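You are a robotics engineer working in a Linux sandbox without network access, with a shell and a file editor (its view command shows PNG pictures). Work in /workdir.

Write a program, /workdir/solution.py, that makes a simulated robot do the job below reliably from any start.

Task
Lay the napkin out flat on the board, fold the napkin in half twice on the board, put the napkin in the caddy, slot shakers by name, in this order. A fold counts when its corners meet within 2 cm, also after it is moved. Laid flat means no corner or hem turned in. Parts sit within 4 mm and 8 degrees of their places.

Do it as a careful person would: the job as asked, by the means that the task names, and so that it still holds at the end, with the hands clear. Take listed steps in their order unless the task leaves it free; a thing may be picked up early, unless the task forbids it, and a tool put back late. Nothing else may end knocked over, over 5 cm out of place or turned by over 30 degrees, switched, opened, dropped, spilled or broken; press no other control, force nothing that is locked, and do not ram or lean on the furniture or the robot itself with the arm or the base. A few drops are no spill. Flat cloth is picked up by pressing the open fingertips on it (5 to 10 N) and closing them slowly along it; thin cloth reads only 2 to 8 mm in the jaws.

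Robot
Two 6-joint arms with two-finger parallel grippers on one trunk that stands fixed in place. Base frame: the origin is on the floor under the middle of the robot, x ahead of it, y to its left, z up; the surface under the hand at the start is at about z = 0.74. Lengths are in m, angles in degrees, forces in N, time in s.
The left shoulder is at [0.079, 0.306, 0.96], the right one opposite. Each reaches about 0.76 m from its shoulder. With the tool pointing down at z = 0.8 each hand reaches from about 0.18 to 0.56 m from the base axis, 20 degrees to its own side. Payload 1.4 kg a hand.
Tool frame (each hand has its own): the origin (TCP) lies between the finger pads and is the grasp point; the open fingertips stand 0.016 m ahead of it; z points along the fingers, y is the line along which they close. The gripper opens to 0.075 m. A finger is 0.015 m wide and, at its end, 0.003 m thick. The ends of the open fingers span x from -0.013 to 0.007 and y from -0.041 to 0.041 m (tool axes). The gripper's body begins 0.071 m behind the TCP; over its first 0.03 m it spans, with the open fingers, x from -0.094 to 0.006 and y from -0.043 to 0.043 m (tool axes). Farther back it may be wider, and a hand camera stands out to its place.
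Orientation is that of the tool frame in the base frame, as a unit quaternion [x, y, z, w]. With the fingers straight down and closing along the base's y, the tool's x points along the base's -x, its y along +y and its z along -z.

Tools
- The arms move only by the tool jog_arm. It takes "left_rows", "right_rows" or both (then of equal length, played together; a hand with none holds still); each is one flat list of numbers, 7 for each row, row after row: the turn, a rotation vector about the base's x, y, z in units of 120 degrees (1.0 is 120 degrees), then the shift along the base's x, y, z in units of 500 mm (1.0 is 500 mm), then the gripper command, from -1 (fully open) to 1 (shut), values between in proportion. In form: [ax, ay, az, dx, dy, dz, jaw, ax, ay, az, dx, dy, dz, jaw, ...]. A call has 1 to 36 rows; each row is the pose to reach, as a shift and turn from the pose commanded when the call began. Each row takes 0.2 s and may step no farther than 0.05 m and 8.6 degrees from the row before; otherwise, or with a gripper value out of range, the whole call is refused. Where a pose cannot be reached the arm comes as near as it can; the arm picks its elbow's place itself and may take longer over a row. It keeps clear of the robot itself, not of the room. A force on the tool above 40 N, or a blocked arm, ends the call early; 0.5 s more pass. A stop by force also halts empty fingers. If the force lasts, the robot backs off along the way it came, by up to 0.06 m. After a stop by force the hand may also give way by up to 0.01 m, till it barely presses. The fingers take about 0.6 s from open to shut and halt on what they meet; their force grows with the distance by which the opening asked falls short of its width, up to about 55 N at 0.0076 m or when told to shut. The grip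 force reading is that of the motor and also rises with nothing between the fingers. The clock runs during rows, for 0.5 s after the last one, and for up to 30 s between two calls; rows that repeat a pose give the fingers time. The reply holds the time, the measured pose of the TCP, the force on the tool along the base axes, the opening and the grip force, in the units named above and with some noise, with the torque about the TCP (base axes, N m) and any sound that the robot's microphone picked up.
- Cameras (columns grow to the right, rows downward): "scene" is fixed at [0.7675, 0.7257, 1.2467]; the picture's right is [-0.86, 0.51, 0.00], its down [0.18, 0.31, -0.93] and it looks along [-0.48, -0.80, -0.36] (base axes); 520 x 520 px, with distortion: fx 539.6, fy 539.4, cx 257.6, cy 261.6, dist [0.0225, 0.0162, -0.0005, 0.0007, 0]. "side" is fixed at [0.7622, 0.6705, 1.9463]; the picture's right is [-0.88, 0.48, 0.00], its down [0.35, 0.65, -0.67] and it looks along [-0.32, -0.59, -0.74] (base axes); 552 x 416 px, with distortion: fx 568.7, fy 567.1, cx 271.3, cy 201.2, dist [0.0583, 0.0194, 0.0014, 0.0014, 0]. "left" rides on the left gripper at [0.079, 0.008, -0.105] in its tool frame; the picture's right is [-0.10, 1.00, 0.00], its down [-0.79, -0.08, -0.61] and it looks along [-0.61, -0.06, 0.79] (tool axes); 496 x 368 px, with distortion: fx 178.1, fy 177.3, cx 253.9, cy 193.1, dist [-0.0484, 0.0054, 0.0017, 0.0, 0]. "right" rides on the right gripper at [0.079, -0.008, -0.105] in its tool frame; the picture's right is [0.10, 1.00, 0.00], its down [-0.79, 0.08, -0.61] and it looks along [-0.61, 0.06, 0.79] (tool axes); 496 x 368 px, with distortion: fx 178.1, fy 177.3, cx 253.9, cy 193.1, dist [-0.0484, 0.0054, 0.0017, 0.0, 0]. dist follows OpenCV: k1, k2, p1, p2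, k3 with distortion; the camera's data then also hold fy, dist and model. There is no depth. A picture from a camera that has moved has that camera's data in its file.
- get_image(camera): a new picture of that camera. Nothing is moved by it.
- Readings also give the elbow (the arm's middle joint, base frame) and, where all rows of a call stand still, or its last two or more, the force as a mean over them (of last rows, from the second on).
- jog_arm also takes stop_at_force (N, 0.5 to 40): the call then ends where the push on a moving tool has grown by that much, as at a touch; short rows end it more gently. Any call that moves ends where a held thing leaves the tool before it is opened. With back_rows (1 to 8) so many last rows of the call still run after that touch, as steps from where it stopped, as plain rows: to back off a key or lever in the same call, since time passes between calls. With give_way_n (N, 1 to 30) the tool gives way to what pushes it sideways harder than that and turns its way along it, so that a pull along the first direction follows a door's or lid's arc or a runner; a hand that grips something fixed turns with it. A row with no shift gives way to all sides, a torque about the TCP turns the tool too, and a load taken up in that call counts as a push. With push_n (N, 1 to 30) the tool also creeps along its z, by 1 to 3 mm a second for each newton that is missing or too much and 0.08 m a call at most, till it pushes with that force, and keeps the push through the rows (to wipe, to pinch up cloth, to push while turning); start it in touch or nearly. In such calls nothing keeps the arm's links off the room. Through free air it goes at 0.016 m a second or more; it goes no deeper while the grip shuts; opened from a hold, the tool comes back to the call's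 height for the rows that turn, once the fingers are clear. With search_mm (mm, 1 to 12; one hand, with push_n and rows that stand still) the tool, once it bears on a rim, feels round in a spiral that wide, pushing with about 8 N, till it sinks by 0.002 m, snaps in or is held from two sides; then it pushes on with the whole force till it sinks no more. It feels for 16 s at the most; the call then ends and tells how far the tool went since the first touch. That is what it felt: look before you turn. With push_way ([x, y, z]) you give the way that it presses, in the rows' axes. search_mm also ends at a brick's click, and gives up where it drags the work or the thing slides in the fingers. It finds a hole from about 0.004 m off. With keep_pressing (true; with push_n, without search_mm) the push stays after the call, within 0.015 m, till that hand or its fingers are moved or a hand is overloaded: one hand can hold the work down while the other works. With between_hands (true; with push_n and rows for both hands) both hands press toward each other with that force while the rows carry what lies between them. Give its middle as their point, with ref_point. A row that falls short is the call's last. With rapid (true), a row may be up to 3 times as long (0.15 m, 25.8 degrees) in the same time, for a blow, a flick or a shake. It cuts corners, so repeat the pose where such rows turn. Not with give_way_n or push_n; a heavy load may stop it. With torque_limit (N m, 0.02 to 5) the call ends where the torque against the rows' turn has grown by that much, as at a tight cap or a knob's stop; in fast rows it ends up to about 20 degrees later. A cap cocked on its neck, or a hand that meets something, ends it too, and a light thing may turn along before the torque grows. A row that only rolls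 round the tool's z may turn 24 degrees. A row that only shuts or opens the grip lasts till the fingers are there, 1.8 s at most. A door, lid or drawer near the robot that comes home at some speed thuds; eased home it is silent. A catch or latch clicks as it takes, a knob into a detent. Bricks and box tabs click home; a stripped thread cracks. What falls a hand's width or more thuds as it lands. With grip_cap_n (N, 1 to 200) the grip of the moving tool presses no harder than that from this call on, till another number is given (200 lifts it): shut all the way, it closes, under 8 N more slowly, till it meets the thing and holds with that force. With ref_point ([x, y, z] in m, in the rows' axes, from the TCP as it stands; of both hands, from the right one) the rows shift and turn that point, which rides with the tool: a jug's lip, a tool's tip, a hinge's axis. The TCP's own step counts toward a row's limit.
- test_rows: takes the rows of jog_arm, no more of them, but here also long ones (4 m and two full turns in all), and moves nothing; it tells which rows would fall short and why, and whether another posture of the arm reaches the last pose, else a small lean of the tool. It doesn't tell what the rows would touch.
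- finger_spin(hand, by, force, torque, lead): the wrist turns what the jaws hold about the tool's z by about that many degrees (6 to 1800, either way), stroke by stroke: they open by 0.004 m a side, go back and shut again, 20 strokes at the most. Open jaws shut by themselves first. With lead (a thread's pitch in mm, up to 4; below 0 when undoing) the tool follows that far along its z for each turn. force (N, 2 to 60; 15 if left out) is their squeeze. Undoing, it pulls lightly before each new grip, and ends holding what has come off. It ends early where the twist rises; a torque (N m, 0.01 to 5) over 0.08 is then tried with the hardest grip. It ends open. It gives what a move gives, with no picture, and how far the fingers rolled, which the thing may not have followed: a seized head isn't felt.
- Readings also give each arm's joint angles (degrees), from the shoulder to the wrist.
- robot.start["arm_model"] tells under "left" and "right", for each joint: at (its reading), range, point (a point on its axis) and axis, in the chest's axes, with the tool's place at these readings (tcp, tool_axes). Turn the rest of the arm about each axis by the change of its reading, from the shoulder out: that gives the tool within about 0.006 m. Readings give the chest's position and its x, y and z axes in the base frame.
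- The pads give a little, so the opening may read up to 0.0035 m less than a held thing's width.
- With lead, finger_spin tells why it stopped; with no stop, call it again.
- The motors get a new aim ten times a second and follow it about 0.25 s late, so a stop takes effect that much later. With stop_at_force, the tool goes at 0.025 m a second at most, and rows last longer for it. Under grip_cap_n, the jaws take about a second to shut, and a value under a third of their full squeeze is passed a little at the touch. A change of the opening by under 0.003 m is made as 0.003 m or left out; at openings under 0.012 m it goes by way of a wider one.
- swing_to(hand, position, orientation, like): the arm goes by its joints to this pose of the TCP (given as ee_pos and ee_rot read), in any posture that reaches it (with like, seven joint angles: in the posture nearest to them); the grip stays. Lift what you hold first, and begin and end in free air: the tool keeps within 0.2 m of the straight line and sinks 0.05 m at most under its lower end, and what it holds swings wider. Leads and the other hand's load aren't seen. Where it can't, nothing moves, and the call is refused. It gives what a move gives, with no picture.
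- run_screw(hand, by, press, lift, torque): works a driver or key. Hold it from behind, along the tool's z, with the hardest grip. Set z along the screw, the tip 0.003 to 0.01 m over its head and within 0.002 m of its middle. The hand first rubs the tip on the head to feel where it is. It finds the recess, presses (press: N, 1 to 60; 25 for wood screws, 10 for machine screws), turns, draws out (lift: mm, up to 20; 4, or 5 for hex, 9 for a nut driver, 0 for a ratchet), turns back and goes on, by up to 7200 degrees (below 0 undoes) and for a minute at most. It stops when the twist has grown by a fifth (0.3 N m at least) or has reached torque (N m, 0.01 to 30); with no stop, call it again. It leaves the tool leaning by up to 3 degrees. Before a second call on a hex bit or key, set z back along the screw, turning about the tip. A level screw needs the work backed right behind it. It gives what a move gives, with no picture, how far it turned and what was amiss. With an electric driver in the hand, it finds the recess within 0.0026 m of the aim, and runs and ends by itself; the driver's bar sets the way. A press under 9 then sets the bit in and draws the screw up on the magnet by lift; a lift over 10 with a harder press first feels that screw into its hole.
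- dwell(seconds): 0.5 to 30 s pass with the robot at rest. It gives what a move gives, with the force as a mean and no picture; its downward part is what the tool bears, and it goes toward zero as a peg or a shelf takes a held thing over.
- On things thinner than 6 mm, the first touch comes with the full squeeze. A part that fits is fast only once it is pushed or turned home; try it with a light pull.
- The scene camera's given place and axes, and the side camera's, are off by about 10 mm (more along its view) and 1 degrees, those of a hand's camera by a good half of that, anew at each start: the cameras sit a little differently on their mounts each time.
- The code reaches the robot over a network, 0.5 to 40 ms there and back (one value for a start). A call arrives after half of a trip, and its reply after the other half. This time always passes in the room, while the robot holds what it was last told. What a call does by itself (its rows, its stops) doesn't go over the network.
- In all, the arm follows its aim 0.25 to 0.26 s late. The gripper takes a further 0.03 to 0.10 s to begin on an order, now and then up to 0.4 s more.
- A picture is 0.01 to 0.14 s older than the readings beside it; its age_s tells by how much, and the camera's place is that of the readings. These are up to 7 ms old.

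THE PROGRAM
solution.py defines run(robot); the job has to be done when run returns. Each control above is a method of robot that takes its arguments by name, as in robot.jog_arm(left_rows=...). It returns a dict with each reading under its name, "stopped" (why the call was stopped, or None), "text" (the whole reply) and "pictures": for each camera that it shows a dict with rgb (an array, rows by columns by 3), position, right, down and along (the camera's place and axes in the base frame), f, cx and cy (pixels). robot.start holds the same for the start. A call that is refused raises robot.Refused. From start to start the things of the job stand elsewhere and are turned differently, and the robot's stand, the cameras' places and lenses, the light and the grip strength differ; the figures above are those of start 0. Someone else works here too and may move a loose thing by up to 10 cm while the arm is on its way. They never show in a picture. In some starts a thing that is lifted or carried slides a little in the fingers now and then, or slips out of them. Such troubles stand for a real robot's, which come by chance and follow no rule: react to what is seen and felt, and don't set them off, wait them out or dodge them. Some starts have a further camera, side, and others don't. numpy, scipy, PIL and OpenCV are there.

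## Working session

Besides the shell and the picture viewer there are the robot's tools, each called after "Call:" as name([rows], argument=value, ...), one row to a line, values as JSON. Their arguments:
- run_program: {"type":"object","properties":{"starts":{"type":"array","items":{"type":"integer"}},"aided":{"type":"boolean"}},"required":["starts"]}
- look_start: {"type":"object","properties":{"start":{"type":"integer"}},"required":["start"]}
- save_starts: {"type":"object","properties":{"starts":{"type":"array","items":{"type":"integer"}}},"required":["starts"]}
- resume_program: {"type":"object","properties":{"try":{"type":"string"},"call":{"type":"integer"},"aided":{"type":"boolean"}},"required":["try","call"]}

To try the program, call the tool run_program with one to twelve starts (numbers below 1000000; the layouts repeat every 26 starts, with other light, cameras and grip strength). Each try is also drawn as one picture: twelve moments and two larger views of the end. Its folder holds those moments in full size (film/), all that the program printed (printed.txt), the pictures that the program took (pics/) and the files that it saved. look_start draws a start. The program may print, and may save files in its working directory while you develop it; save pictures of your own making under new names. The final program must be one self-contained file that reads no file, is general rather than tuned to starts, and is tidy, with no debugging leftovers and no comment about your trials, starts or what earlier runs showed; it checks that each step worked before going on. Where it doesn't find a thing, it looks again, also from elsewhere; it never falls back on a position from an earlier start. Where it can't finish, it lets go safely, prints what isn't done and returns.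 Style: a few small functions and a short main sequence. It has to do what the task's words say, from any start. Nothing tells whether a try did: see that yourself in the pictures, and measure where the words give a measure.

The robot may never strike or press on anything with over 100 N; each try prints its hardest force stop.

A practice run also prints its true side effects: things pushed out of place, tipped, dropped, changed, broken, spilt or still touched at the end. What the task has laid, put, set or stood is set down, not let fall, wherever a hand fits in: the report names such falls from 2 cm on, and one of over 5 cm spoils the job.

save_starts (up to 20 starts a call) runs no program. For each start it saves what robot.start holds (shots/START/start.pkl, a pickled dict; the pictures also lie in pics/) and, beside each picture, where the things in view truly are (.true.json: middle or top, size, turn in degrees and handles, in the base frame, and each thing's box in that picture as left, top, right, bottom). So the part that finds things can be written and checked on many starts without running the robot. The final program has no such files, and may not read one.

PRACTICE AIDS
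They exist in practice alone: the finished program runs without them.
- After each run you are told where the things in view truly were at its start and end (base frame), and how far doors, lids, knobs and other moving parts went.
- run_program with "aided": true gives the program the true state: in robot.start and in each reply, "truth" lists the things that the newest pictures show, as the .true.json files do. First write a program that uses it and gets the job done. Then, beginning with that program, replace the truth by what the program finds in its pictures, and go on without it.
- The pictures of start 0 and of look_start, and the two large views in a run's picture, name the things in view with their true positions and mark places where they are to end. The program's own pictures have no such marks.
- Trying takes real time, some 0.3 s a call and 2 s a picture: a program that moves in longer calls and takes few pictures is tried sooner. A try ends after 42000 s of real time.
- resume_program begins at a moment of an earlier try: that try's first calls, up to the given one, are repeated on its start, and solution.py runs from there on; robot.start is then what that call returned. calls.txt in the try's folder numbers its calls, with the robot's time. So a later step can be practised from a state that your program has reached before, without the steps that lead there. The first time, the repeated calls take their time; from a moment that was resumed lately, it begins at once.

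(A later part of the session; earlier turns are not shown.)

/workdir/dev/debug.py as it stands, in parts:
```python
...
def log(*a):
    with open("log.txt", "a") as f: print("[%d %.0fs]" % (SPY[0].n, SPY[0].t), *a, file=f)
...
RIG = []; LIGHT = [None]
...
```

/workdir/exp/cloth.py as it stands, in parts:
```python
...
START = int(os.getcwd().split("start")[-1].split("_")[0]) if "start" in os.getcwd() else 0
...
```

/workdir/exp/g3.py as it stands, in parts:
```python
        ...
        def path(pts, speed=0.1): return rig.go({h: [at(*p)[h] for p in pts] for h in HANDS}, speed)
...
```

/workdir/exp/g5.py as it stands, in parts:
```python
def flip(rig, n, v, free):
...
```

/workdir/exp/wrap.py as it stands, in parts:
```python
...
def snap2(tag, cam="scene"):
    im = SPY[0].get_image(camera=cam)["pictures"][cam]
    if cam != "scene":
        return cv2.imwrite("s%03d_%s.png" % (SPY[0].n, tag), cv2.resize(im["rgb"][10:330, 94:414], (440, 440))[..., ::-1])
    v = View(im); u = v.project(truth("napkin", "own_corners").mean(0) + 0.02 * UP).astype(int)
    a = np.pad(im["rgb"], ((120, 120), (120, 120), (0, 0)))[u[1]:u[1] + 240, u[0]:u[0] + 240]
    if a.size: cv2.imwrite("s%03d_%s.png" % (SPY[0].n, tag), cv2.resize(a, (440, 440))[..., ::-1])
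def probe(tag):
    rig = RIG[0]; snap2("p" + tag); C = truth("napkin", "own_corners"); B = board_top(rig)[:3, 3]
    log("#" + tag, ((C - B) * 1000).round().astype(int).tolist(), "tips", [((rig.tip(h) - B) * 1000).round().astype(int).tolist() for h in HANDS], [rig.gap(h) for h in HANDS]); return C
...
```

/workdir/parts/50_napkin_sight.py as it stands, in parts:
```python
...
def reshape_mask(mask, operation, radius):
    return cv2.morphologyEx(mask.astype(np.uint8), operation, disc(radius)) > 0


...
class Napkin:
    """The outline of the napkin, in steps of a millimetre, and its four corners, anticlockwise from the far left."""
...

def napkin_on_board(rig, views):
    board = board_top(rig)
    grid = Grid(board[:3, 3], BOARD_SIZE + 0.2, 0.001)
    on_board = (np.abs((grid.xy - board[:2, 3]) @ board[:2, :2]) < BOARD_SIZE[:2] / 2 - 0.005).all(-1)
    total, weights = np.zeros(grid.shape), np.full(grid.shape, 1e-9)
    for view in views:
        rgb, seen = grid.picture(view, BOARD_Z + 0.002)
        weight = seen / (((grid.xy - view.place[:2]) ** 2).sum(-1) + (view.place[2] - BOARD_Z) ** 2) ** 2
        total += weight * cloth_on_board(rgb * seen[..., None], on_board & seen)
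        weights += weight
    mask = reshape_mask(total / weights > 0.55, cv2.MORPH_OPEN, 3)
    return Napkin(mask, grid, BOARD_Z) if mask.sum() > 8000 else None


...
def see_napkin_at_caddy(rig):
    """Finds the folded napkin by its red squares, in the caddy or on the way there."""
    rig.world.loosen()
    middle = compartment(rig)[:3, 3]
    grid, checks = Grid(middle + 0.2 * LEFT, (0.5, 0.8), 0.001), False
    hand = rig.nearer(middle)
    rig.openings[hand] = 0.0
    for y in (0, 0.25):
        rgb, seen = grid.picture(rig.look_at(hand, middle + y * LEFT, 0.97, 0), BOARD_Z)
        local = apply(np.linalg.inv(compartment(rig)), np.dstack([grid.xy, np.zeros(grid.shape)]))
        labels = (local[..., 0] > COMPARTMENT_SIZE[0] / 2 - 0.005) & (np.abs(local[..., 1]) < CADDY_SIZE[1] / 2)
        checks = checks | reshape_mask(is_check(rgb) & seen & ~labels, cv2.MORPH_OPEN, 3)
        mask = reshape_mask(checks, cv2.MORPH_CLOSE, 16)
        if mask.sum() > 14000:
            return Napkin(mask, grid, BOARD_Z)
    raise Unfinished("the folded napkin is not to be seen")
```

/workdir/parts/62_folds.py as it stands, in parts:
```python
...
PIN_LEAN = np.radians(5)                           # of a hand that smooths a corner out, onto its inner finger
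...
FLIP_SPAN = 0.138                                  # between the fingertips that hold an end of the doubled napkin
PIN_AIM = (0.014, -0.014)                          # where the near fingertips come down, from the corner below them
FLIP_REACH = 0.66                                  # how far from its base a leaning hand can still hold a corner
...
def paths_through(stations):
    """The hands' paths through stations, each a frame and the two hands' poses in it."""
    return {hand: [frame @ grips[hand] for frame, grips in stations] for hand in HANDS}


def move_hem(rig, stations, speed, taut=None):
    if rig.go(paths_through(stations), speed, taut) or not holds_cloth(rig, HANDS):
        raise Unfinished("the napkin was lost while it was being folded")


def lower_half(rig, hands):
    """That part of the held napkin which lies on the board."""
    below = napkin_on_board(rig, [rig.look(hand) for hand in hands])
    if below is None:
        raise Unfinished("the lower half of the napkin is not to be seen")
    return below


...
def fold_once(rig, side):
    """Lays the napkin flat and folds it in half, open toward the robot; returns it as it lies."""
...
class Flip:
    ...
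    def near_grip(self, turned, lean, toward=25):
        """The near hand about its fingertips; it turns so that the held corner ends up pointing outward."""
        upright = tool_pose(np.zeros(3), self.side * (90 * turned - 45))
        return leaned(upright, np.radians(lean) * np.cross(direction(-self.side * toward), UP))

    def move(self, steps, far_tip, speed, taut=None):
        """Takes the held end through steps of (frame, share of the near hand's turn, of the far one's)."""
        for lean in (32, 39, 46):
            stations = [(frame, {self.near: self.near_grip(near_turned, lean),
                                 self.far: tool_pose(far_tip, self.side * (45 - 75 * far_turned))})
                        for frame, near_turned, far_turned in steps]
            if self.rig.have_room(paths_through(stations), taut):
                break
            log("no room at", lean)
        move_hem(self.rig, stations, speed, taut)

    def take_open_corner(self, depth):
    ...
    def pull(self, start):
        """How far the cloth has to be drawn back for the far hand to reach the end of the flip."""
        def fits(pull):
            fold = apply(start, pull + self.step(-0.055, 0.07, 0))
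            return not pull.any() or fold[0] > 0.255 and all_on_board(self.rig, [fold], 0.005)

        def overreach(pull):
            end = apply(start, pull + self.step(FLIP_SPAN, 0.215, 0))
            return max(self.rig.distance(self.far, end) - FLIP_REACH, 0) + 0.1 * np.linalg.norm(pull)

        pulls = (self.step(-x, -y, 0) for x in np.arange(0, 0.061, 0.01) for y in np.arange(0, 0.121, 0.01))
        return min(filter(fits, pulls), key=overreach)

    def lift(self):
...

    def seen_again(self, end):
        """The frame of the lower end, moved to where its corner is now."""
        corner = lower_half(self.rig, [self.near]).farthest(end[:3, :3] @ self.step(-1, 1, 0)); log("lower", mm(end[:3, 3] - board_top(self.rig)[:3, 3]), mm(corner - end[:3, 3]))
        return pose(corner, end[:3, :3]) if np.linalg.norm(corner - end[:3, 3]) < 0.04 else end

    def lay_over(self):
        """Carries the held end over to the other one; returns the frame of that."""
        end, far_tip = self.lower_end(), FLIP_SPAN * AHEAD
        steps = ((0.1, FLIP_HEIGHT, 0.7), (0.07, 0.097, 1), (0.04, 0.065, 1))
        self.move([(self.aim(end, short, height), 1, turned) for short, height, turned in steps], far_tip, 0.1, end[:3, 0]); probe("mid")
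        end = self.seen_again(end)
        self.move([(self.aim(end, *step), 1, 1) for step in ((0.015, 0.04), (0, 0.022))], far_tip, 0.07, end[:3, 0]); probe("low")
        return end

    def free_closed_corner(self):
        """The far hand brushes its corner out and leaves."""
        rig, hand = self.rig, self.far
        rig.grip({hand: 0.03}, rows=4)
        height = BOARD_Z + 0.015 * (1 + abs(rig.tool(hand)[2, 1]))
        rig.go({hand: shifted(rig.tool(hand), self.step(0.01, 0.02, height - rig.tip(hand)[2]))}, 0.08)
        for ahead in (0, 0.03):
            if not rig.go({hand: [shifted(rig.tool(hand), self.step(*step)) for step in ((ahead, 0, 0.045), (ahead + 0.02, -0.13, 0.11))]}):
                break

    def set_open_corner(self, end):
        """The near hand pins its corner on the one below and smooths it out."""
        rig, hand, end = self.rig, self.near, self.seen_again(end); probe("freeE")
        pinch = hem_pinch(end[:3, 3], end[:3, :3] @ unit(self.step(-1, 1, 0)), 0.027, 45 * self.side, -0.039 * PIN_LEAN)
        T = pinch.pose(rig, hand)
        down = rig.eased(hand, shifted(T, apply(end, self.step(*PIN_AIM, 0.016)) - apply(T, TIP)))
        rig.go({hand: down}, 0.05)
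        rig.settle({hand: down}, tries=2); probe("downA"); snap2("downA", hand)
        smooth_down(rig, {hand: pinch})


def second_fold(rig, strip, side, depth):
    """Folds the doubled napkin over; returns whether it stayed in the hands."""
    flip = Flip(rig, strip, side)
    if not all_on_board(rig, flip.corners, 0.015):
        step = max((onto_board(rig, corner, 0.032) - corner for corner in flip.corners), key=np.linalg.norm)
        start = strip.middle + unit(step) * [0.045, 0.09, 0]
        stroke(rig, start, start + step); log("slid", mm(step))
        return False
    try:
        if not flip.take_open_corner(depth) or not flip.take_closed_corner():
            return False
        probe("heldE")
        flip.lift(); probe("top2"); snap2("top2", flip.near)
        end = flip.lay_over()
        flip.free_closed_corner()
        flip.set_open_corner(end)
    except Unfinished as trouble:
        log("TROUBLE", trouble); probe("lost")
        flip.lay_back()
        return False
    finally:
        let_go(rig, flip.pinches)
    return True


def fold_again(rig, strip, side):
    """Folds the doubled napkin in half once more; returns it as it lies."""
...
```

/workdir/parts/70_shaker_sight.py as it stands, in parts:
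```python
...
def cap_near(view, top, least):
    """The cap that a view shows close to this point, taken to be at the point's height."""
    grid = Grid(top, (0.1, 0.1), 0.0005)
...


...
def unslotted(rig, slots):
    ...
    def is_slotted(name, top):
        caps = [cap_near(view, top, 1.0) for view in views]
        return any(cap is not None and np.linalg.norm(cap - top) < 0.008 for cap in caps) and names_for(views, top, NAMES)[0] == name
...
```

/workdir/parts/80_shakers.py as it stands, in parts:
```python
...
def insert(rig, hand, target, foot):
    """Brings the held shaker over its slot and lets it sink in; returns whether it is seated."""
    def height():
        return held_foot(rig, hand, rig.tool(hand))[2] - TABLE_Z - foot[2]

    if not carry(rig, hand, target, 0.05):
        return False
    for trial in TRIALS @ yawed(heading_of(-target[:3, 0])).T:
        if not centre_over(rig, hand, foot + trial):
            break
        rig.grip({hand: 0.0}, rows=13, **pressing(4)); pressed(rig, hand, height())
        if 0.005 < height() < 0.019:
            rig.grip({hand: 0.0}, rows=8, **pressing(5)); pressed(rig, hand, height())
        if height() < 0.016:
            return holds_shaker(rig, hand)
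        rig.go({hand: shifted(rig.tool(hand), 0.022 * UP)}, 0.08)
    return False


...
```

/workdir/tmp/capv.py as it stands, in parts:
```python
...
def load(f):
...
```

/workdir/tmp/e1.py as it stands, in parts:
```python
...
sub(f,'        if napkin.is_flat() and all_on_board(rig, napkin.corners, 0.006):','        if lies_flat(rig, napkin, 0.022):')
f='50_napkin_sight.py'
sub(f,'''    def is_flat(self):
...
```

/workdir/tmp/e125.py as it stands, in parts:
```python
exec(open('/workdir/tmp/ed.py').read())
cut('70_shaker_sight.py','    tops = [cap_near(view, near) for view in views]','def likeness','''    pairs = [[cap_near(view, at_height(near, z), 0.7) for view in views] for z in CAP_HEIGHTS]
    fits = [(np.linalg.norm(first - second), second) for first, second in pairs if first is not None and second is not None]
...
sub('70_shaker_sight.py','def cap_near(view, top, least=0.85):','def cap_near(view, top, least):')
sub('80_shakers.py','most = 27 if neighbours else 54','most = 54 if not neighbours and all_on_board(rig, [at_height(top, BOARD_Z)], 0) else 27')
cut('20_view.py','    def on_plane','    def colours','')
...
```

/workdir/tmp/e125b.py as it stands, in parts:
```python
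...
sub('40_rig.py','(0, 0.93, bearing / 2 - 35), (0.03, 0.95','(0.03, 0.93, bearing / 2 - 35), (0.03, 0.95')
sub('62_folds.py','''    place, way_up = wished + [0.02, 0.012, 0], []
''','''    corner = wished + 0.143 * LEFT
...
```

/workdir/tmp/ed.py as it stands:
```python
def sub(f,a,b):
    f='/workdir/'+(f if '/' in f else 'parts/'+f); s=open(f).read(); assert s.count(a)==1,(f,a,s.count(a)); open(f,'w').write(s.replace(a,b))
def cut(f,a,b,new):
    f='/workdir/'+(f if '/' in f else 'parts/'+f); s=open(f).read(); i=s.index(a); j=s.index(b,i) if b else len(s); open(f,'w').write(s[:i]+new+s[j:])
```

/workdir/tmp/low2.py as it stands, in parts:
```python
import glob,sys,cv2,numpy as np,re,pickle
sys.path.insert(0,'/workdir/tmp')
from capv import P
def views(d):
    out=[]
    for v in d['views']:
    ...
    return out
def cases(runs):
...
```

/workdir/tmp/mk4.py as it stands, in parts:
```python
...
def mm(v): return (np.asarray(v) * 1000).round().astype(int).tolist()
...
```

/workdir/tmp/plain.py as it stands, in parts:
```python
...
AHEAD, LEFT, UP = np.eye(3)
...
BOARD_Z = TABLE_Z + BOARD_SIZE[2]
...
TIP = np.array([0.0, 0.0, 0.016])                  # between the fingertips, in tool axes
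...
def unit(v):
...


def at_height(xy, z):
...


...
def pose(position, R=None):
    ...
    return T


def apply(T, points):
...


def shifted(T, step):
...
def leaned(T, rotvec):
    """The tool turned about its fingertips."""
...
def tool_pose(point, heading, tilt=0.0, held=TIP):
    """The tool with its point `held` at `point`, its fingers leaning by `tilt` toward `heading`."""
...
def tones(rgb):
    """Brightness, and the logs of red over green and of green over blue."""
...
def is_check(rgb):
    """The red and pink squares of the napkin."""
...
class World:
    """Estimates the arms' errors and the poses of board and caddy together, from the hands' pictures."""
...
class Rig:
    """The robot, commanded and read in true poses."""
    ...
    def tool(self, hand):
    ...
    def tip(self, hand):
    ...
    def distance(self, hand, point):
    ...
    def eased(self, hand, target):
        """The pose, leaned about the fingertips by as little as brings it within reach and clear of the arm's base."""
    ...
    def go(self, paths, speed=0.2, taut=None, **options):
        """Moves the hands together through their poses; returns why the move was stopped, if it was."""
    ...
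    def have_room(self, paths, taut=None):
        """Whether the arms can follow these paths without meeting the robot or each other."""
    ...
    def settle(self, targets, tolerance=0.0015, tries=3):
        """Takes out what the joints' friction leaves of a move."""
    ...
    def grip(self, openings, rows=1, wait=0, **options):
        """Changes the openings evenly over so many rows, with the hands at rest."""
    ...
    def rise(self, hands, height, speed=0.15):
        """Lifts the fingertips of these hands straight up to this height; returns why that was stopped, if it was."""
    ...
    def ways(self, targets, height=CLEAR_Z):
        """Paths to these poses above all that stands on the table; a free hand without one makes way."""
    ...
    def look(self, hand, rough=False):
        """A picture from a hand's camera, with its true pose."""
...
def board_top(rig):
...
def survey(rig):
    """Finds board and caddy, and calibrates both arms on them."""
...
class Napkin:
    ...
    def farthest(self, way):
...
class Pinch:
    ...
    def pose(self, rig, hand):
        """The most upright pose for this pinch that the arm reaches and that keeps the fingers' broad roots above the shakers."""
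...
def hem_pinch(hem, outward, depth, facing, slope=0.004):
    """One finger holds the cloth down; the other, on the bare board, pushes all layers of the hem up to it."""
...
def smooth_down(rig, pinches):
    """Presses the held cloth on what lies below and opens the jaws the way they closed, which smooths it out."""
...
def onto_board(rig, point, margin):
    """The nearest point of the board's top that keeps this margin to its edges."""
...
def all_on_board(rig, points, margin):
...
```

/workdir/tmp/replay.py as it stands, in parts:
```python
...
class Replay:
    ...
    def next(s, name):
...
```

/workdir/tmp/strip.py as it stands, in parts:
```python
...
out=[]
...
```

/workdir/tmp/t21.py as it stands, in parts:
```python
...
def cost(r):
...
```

```bash
cd /workdir; cp -r parts parts_old125; cat > tmp/e126.py <<'P'
import sys; sys.path.insert(0,'/workdir/tmp')
from ed import sub,cut
sub('70_shaker_sight.py','cap_near(view, top, 1.0)','cap_near(view, top, 0.7)')
sub('80_shakers.py','if height() < 0.016:','if height() < 0.011:')
sub('50_napkin_sight.py','''def napkin_on_board(rig, views):
    board''','''def cloth_mask(rig, views):
    """Where these views show cloth on and around the board, and the raster of that."""
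    board''')
sub('50_napkin_sight.py','''    mask = reshape_mask(total / weights > 0.55, cv2.MORPH_OPEN, 3)
    return Napkin(mask, grid, BOARD_Z) if mask.sum() > 8000 else None
''','''    return reshape_mask(total / weights > 0.55, cv2.MORPH_OPEN, 3), grid


def napkin_on_board(rig, views):
    mask, grid = cloth_mask(rig, views)
    return Napkin(mask, grid, BOARD_Z) if mask.sum() > 8000 else None


def corner_near(rig, view, expected, outward, reach):
    """A corner of the napkin, of which the fingers may hide all but the tip; where none shows, the expected one."""
    mask, grid = cloth_mask(rig, [view])
    points = grid.xy[mask & (np.linalg.norm(grid.xy - expected[:2], axis=-1) < reach + 0.02)]
    corner = at_height(points[np.argmax(points @ outward[:2])], BOARD_Z) if len(points) else expected
    return corner if np.linalg.norm(corner - expected) < reach else expected
''')
sub('50_napkin_sight.py','''        checks = checks | reshape_mask(is_check(rgb) & seen & ~labels, cv2.MORPH_OPEN, 3)
        mask = reshape_mask(checks, cv2.MORPH_CLOSE, 16)
        if mask.sum() > 14000:''','''        rgb = cv2.blur(rgb, (3, 3))
        value, red, yellow = tones(rgb)
        deep_red = (value > 30) & (red > np.maximum(0.65, 2.5 * yellow))
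        checks = checks | reshape_mask((is_check(rgb) | deep_red) & seen & ~labels, cv2.MORPH_OPEN, 3)
        mask = reshape_mask(checks, cv2.MORPH_CLOSE, 16)
        if mask.sum() > 12000:''')
P
python3 tmp/e126.py; cat > tmp/low3.py <<'P'
import sys; sys.path.insert(0,'/workdir/tmp')
from low2 import *
class R: pass
for d,side,calls in cases(['123','124','125']):
    fs=sorted(glob.glob(d+'/k*_peek.pkl')); out=[]; L=open(d+'/log.txt').read()
    ms=list(re.finditer(r'\[ *(\d+) +\d+s\] lower (\[.*?\]) (\[.*?\])',L))[-2:]; prev=None
    for m,reach in zip(ms,(0.07,0.03)):
        f=[f for f in fs if int(f.split('/k')[-1][:3])<=int(m.group(1))][-1]; k=pickle.load(open(f,'rb')); v=views(k)[0]
        rig=R(); rig.world=P.World.__new__(P.World); rig.world.state=k['state']; B=k['C'][0 if side<0 else 1]; top=P.board_top(rig)[:3,3]
        if prev is None: prev=top+np.array(eval(m.group(2)))/1000
        old=top+(np.array(eval(m.group(2)))+np.array(eval(m.group(3))))/1000
        new=P.corner_near(rig,v,prev,P.unit([-1,side,0]),reach); f=lambda p:'%4d%4d'%tuple(((p-B)*[1000,-side*1000,0])[:2].round())
        out.append('prev'+f(prev)+' old'+f(old)+' new'+f(new)); prev=new
    print(d[-4:],side,' | '.join(out))
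P
python3 tmp/low3.py
```

```text
3302 -1 prev   1   1 old   3   0 new   1   0 | prev   1   0 old   1   0 new   0   0
3303 -1 prev   1  -1 old   1   0 new   0  -1 | prev   1  -3 old  -1  -2 new  -1  -3
3304 1 prev   3  -5 old   1   1 new   0   0 | prev  -1  -1 old   0   0 new   0   0
3306 -1 prev -19  33 old   2   1 new   1   1 | prev   3   2 old   2   1 new   2   0
3307 1 
3308 -1 
3311 1 prev   6  -9 old   3   0 new   3  -1 | prev   6  -4 old   5   1 new   4   1
3314 -1 prev   0   0 old   0   0 new   0  -1 | prev   1  -1 old  19 -33 new   1  -1
3315 -1 
3316 1 
3317 -1 prev -10  32 old  -1   2 new  -1   1 | prev  -5   5 old  -1   2 new  -3   3
3321 1 prev   3   1 old   2   2 new   2   1 | prev  -3  10 old   1   3 new   0   2
3328 -1 prev   3  -1 old   5   1 new   3   1 | prev   5   0 old   5   1 new   4   1
3329 -1 prev   1  -2 old   0  -2 new   0  -2 | prev   1   2 old  -1  -3 new  -1  -3
3331 -1 prev   1   2 old   1   2 new -12  14 | prev -12  15 old   3   3 new -14  16
3332 -1 prev  -6  22 old   5   4 new   3   4 | prev   4   3 old   5   3 new   2   4
3333 1 prev   8 -11 old   2   1 new   1   1 | prev   2   0 old   3   1 new   2   1
3334 -1 prev  -9  26 old  -2   4 new  -2   3 | prev  -7  18 old   3  46 new  -3   3
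3335 -1 prev   2   2 old   2   1 new   3   0 | prev   3   1 old   1   2 new   1   1
3337 1 prev   4  -4 old   2   1 new   2   0 | prev  -1   2 old   2   1 new   2   0
3340 -1 prev  19  -3 old  11   7 new  12   4 | prev   3  14 old  11   8 new  17   0
3341 -1 prev -19  34 old  -2   3 new  -2   2 | prev  -1   2 old  -2   2 new  -3   2
3342 1 prev   1   2 old   1   1 new   0   2 | prev   2   0 old   2   1 new   3   0
3350 -1 prev   1  -1 old   1  -1 new   1  -1 | prev   3  -2 old   1  -1 new   2  -2
3354 -1 prev -20  36 old  -1   1 new  -3   2 | prev  -2   4 old   0   1 new  -2   2
3355 -1 prev   1  -1 old   1  -1 new   0  -1 | prev   2  -3 old  -2  -3 new  -1  -5
3356 1 prev   0   1 old   0   1 new   0   1 | prev   2   0 old   0   2 new   0   1
3357 -1 prev   1   2 old   2   2 new   1   2 | prev   5  -1 old   1   1 new   1   1
3359 1 prev   0   2 old  -2   1 new  -2   0
3360 -1 prev   0   0 old  -1   1 new  -1   0 | prev  -9  18 old  -2  44 new  -2   0
3363 1 prev   4  -4 old   3   1 new   3   0 | prev   4   3 old   3   1 new   3  -1
3366 -1 prev   9  25 old  11   3 new  10   3 | prev  11   4 old  13   0 new  12   1
3367 -1 prev   5  20 old   5   3 new   4   3
3368 1 prev   2   2 old   1   2 new   1   1 | prev   2   0 old   3  33 new   1   2
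3373 1 prev   4  -5 old   1   0 new   1  -1 | prev  -1   2 old   0   1 new   0   1
3377 -1 prev -20  46 old -29 147 new   1   1 | prev   1   2 old -20  79 new   0   3undefined set()
unused ['corner_near']
```

```bash
cd /workdir; cat > tmp/e127.py <<'P'
import sys; sys.path.insert(0,'/workdir/tmp')
from ed import sub,cut
F='62_folds.py'
sub(F,'''    def seen_again(self, end):
        """The frame of the lower end, moved to where its corner is now."""
        corner = lower_half(self.rig, [self.near]).farthest(end[:3, :3] @ self.step(-1, 1, 0)); log("lower", mm(end[:3, 3] - board_top(self.rig)[:3, 3]), mm(corner - end[:3, 3]))
        return pose(corner, end[:3, :3]) if np.linalg.norm(corner - end[:3, 3]) < 0.04 else end
''','''    def seen_again(self, end, reach):
        """The frame of the lower end, moved by up to this much to where its corner is now."""
        corner = corner_near(self.rig, self.rig.look(self.near), end[:3, 3], end[:3, :3] @ self.step(-1, 1, 0), reach); log("lower", mm(end[:3, 3] - board_top(self.rig)[:3, 3]), mm(corner - end[:3, 3]))
        return pose(corner, end[:3, :3])
''')
sub(F,'end = self.seen_again(end)\n','end = self.seen_again(end, 0.07)\n')
sub(F,'''        for lean in (32, 39, 46):
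            stations = [(frame, {self.near: self.near_grip(near_turned, lean),
                                 self.far: tool_pose(far_tip, self.side * (45 - 75 * far_turned))})
                        for frame, near_turned, far_turned in steps]
            if self.rig.have_room(paths_through(stations), taut):
                break
            log("no room at", lean)
        move_hem(self.rig, stations, speed, taut)
''','''        ways = [[(frame, {self.near: self.near_grip(near_turned, lean), self.far: tool_pose(far_tip, self.side * (45 - 75 * far_turned))})
                 for frame, near_turned, far_turned in steps] for lean in (32, 39, 46, 24)]
        move_hem(self.rig, next((way for way in ways if self.rig.have_room(paths_through(way), taut)), ways[0]), speed, taut)
''')
sub(F,'''        def fits(pull):
            fold = apply(start, pull + self.step(-0.055, 0.07, 0))
            return not pull.any() or fold[0] > 0.255 and all_on_board(self.rig, [fold], 0.005)

        def overreach(pull):
            end = apply(start, pull + self.step(FLIP_SPAN, 0.215, 0))
            return max(self.rig.distance(self.far, end) - FLIP_REACH, 0) + 0.1 * np.linalg.norm(pull)

        pulls = (self.step(-x, -y, 0) for x in np.arange(0, 0.061, 0.01) for y in np.arange(0, 0.121, 0.01))
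        return min(filter(fits, pulls), key=overreach)
''','''        def cost(pull):
            fold, end = apply(start, pull + [self.step(-0.075, 0.07, 0), self.step(FLIP_SPAN, 0.215, 0)])
            astray = np.linalg.norm(onto_board(self.rig, fold, 0.005) - fold) + max(0.25 - fold[0], 0)
            return max(self.rig.distance(self.far, end) - FLIP_REACH, 0) + 3 * astray + 0.1 * np.linalg.norm(pull)

        return min((self.step(-x, -y, 0) for x in np.arange(0, 0.061, 0.01) for y in np.arange(0, 0.121, 0.01)), key=cost)
''')
sub(F,'''        """The far hand brushes its corner out and leaves."""
        rig, hand = self.rig, self.far
        rig.grip({hand: 0.03}, rows=4)
        height = BOARD_Z + 0.015 * (1 + abs(rig.tool(hand)[2, 1]))
        rig.go({hand: shifted(rig.tool(hand), self.step(0.01, 0.02, height - rig.tip(hand)[2]))}, 0.08)
        for ahead in (0, 0.03):
            if not rig.go({hand: [shifted(rig.tool(hand), self.step(*step)) for step in ((ahead, 0, 0.045), (ahead + 0.02, -0.13, 0.11))]}):
                break
''','''        """The far hand brushes its corner out and leaves, turning its camera away from the near hand."""
        rig, hand = self.rig, self.far
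        rig.grip({hand: 0.03}, rows=4)
        height = BOARD_Z + 0.015 * (1 + abs(rig.tool(hand)[2, 1]))
        crowded = np.linalg.norm(rig.tip(hand) - rig.tip(self.near)) < 0.11
        rig.go({hand: shifted(rig.tool(hand), self.step(0.015, 0.02 * (not crowded), height - rig.tip(hand)[2]))}, 0.08)
        for way in (((0.015, -0.01, 0.03), (0.025, -0.06, 0.055)), ((0.01, -0.04, 0.005), (0.02, -0.08, 0.03))):
            path = [shifted(leaned(rig.tool(hand), self.side * roll * UP), self.step(*step))
                    for roll, step in zip((0.25, 0.5, 0.5), (*way, (0.02, -0.15, 0.11)))]
            if not rig.go({hand: path}):
                break
''')
sub(F,'''        rig, hand, end = self.rig, self.near, self.seen_again(end); probe("freeE")
        pinch = hem_pinch(end[:3, 3], end[:3, :3] @ unit(self.step(-1, 1, 0)), 0.027, 45 * self.side, -0.039 * PIN_LEAN)
        T = pinch.pose(rig, hand)
        down = rig.eased(hand, shifted(T, apply(end, self.step(*PIN_AIM, 0.016)) - apply(T, TIP)))
        rig.go({hand: down}, 0.05)
        rig.settle({hand: down}, tries=2); probe("downA"); snap2("downA", hand)
        smooth_down(rig, {hand: pinch})
''','''        rig, hand, end = self.rig, self.near, self.seen_again(end, 0.03); probe("freeE")
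        pinch = hem_pinch(end[:3, 3], end[:3, :3] @ unit(self.step(-1, 1, 0)), 0.027, 45 * self.side, -0.039 * PIN_LEAN)
        T = pinch.pose(rig, hand)
        down = rig.eased(hand, shifted(T, apply(end, self.step(*PIN_AIM, 0.016)) - apply(T, TIP)))
        rig.go({hand: down}, 0.05)
        rig.settle({hand: down}, tries=2); probe("downA"); snap2("downA", hand)
        smooth_down(rig, {hand: pinch})
        return end

    def iron(self, end, depth, lean):
        """One finger pins the layers farther in, while the other strokes the curled corner out."""
        rig, hand, outward = self.rig, self.near, end[:3, :3] @ unit(self.step(-1, 1, 0))
        pinch = hem_pinch(end[:3, 3], outward, depth, 45 * self.side, -(depth + 0.012) * lean)
        T = pinch.pose(rig, hand)
        down = rig.eased(hand, shifted(T, end[:3, 3] - depth * outward + 0.02 * UP - apply(T, TIP)))
        rig.openings[hand] = 0.0
        rig.go({hand: [shifted(down, 0.03 * UP), down]}, 0.05)
        rig.settle({hand: down}, 0.003, tries=1)
        smooth_down(rig, {hand: pinch})
        rig.rise([hand], BOARD_Z + 0.05, 0.1)
''')
sub(F,'''        flip.set_open_corner(end)
''','''        end = flip.set_open_corner(end)
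        rig.rise([flip.near], BOARD_Z + 0.05, 0.1); after(flip, end)
''')
P
python3 tmp/e127.py; cat > exp/r10.py <<'P'
def clock(): log("clock", time.strftime("%H:%M:%S"), round(time.process_time()))
def after(flip, end):
    rig = flip.rig
    def see(tag): probe(tag); snap2(tag, flip.near)
    see("released")
    plan = [((0.05, 5), (0.05, 2)), ((0.058, 2.5), (0.04, 2.5))][ORDER.index(START % 26) % 2]; log("plan", plan)
    for k, (depth, lean) in enumerate(plan):
        flip.iron(end, depth, np.radians(lean)); see("ironed%d" % k)
ORDER = [0, 1, 3, 4, 6, 7, 12, 13, 22, 10, 19, 9]
def experiment(robot):
    log("V")
    CAP[0] = 380; WALL[0] = time.time() + 47 * 60; clock()
    rig = Rig(robot); survey(rig); RIG[:] = [rig]
    side = 1 if board_top(rig)[1, 3] > 0.02 else -1; log("side", side)
    n = fold_once(rig, side); clock(); CAP[0] = 470
    try: n = fold_again(rig, n, side)
    finally: clock()
P
grep -n "HOOKS\|probe_shaker" tmp/strip.py | head -3; cat tmp/mk5.py | head -40
```

```text
2:H=r'(?:log|probe|snap2|result|relook|rocked|aligned|pressed|taken|probe_shaker)\('
s=open('/workdir/tmp/mk4.py').read().replace("0.055 else -1,0.027,0)","0.02 else -1,0.027)").replace("0.055","0.02")
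exec(s)
```

```bash
cd /workdir; head -5 tmp/strip.py; cat devbuild.sh; cat exp/r10.py; wc -l parts/*
```

```text
import re,glob,sys,ast,builtins
H=r'(?:log|probe|snap2|result|relook|rocked|aligned|pressed|taken|probe_shaker)\('
src=''.join(open(f).read() for f in sorted(glob.glob('/workdir/parts/*.py')))
out=[]
for l in src.split('\n'):
#!/bin/bash
cd /workdir; python3 tmp/strip.py tmp/plain.py
python3 - <<'P'
s=open('/workdir/tmp/plain.py').read()
open('/workdir/tmp/fallback.py','w').write('\nPLAIN = %r\n_aided = run\ndef run(robot):\n    if robot.start.get("truth"): return _aided(robot)\n    space = {"__name__": "plain"}; exec(PLAIN, space); space["run"](robot)\n'%s)
P
./build.sh exp/base.py exp/wrap.py "$@" tmp/fallback.py
def clock(): log("clock", time.strftime("%H:%M:%S"), round(time.process_time()))
def after(flip, end):
    rig = flip.rig
    def see(tag): probe(tag); snap2(tag, flip.near)
    see("released")
    plan = [((0.05, 5), (0.05, 2)), ((0.058, 2.5), (0.04, 2.5))][ORDER.index(START % 26) % 2]; log("plan", plan)
    for k, (depth, lean) in enumerate(plan):
        flip.iron(end, depth, np.radians(lean)); see("ironed%d" % k)
ORDER = [0, 1, 3, 4, 6, 7, 12, 13, 22, 10, 19, 9]
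def experiment(robot):
    log("V")
    CAP[0] = 380; WALL[0] = time.time() + 47 * 60; clock()
    rig = Rig(robot); survey(rig); RIG[:] = [rig]
    side = 1 if board_top(rig)[1, 3] > 0.02 else -1; log("side", side)
    n = fold_once(rig, side); clock(); CAP[0] = 470
    try: n = fold_again(rig, n, side)
    finally: clock()
  146 parts/10_geometry.py
  205 parts/20_view.py
   96 parts/30_world.py
  266 parts/40_rig.py
  152 parts/50_napkin_sight.py
  191 parts/60_cloth.py
  386 parts/62_folds.py
  199 parts/70_shaker_sight.py
  268 parts/80_shakers.py
   27 parts/90_main.py
 1936 total
```

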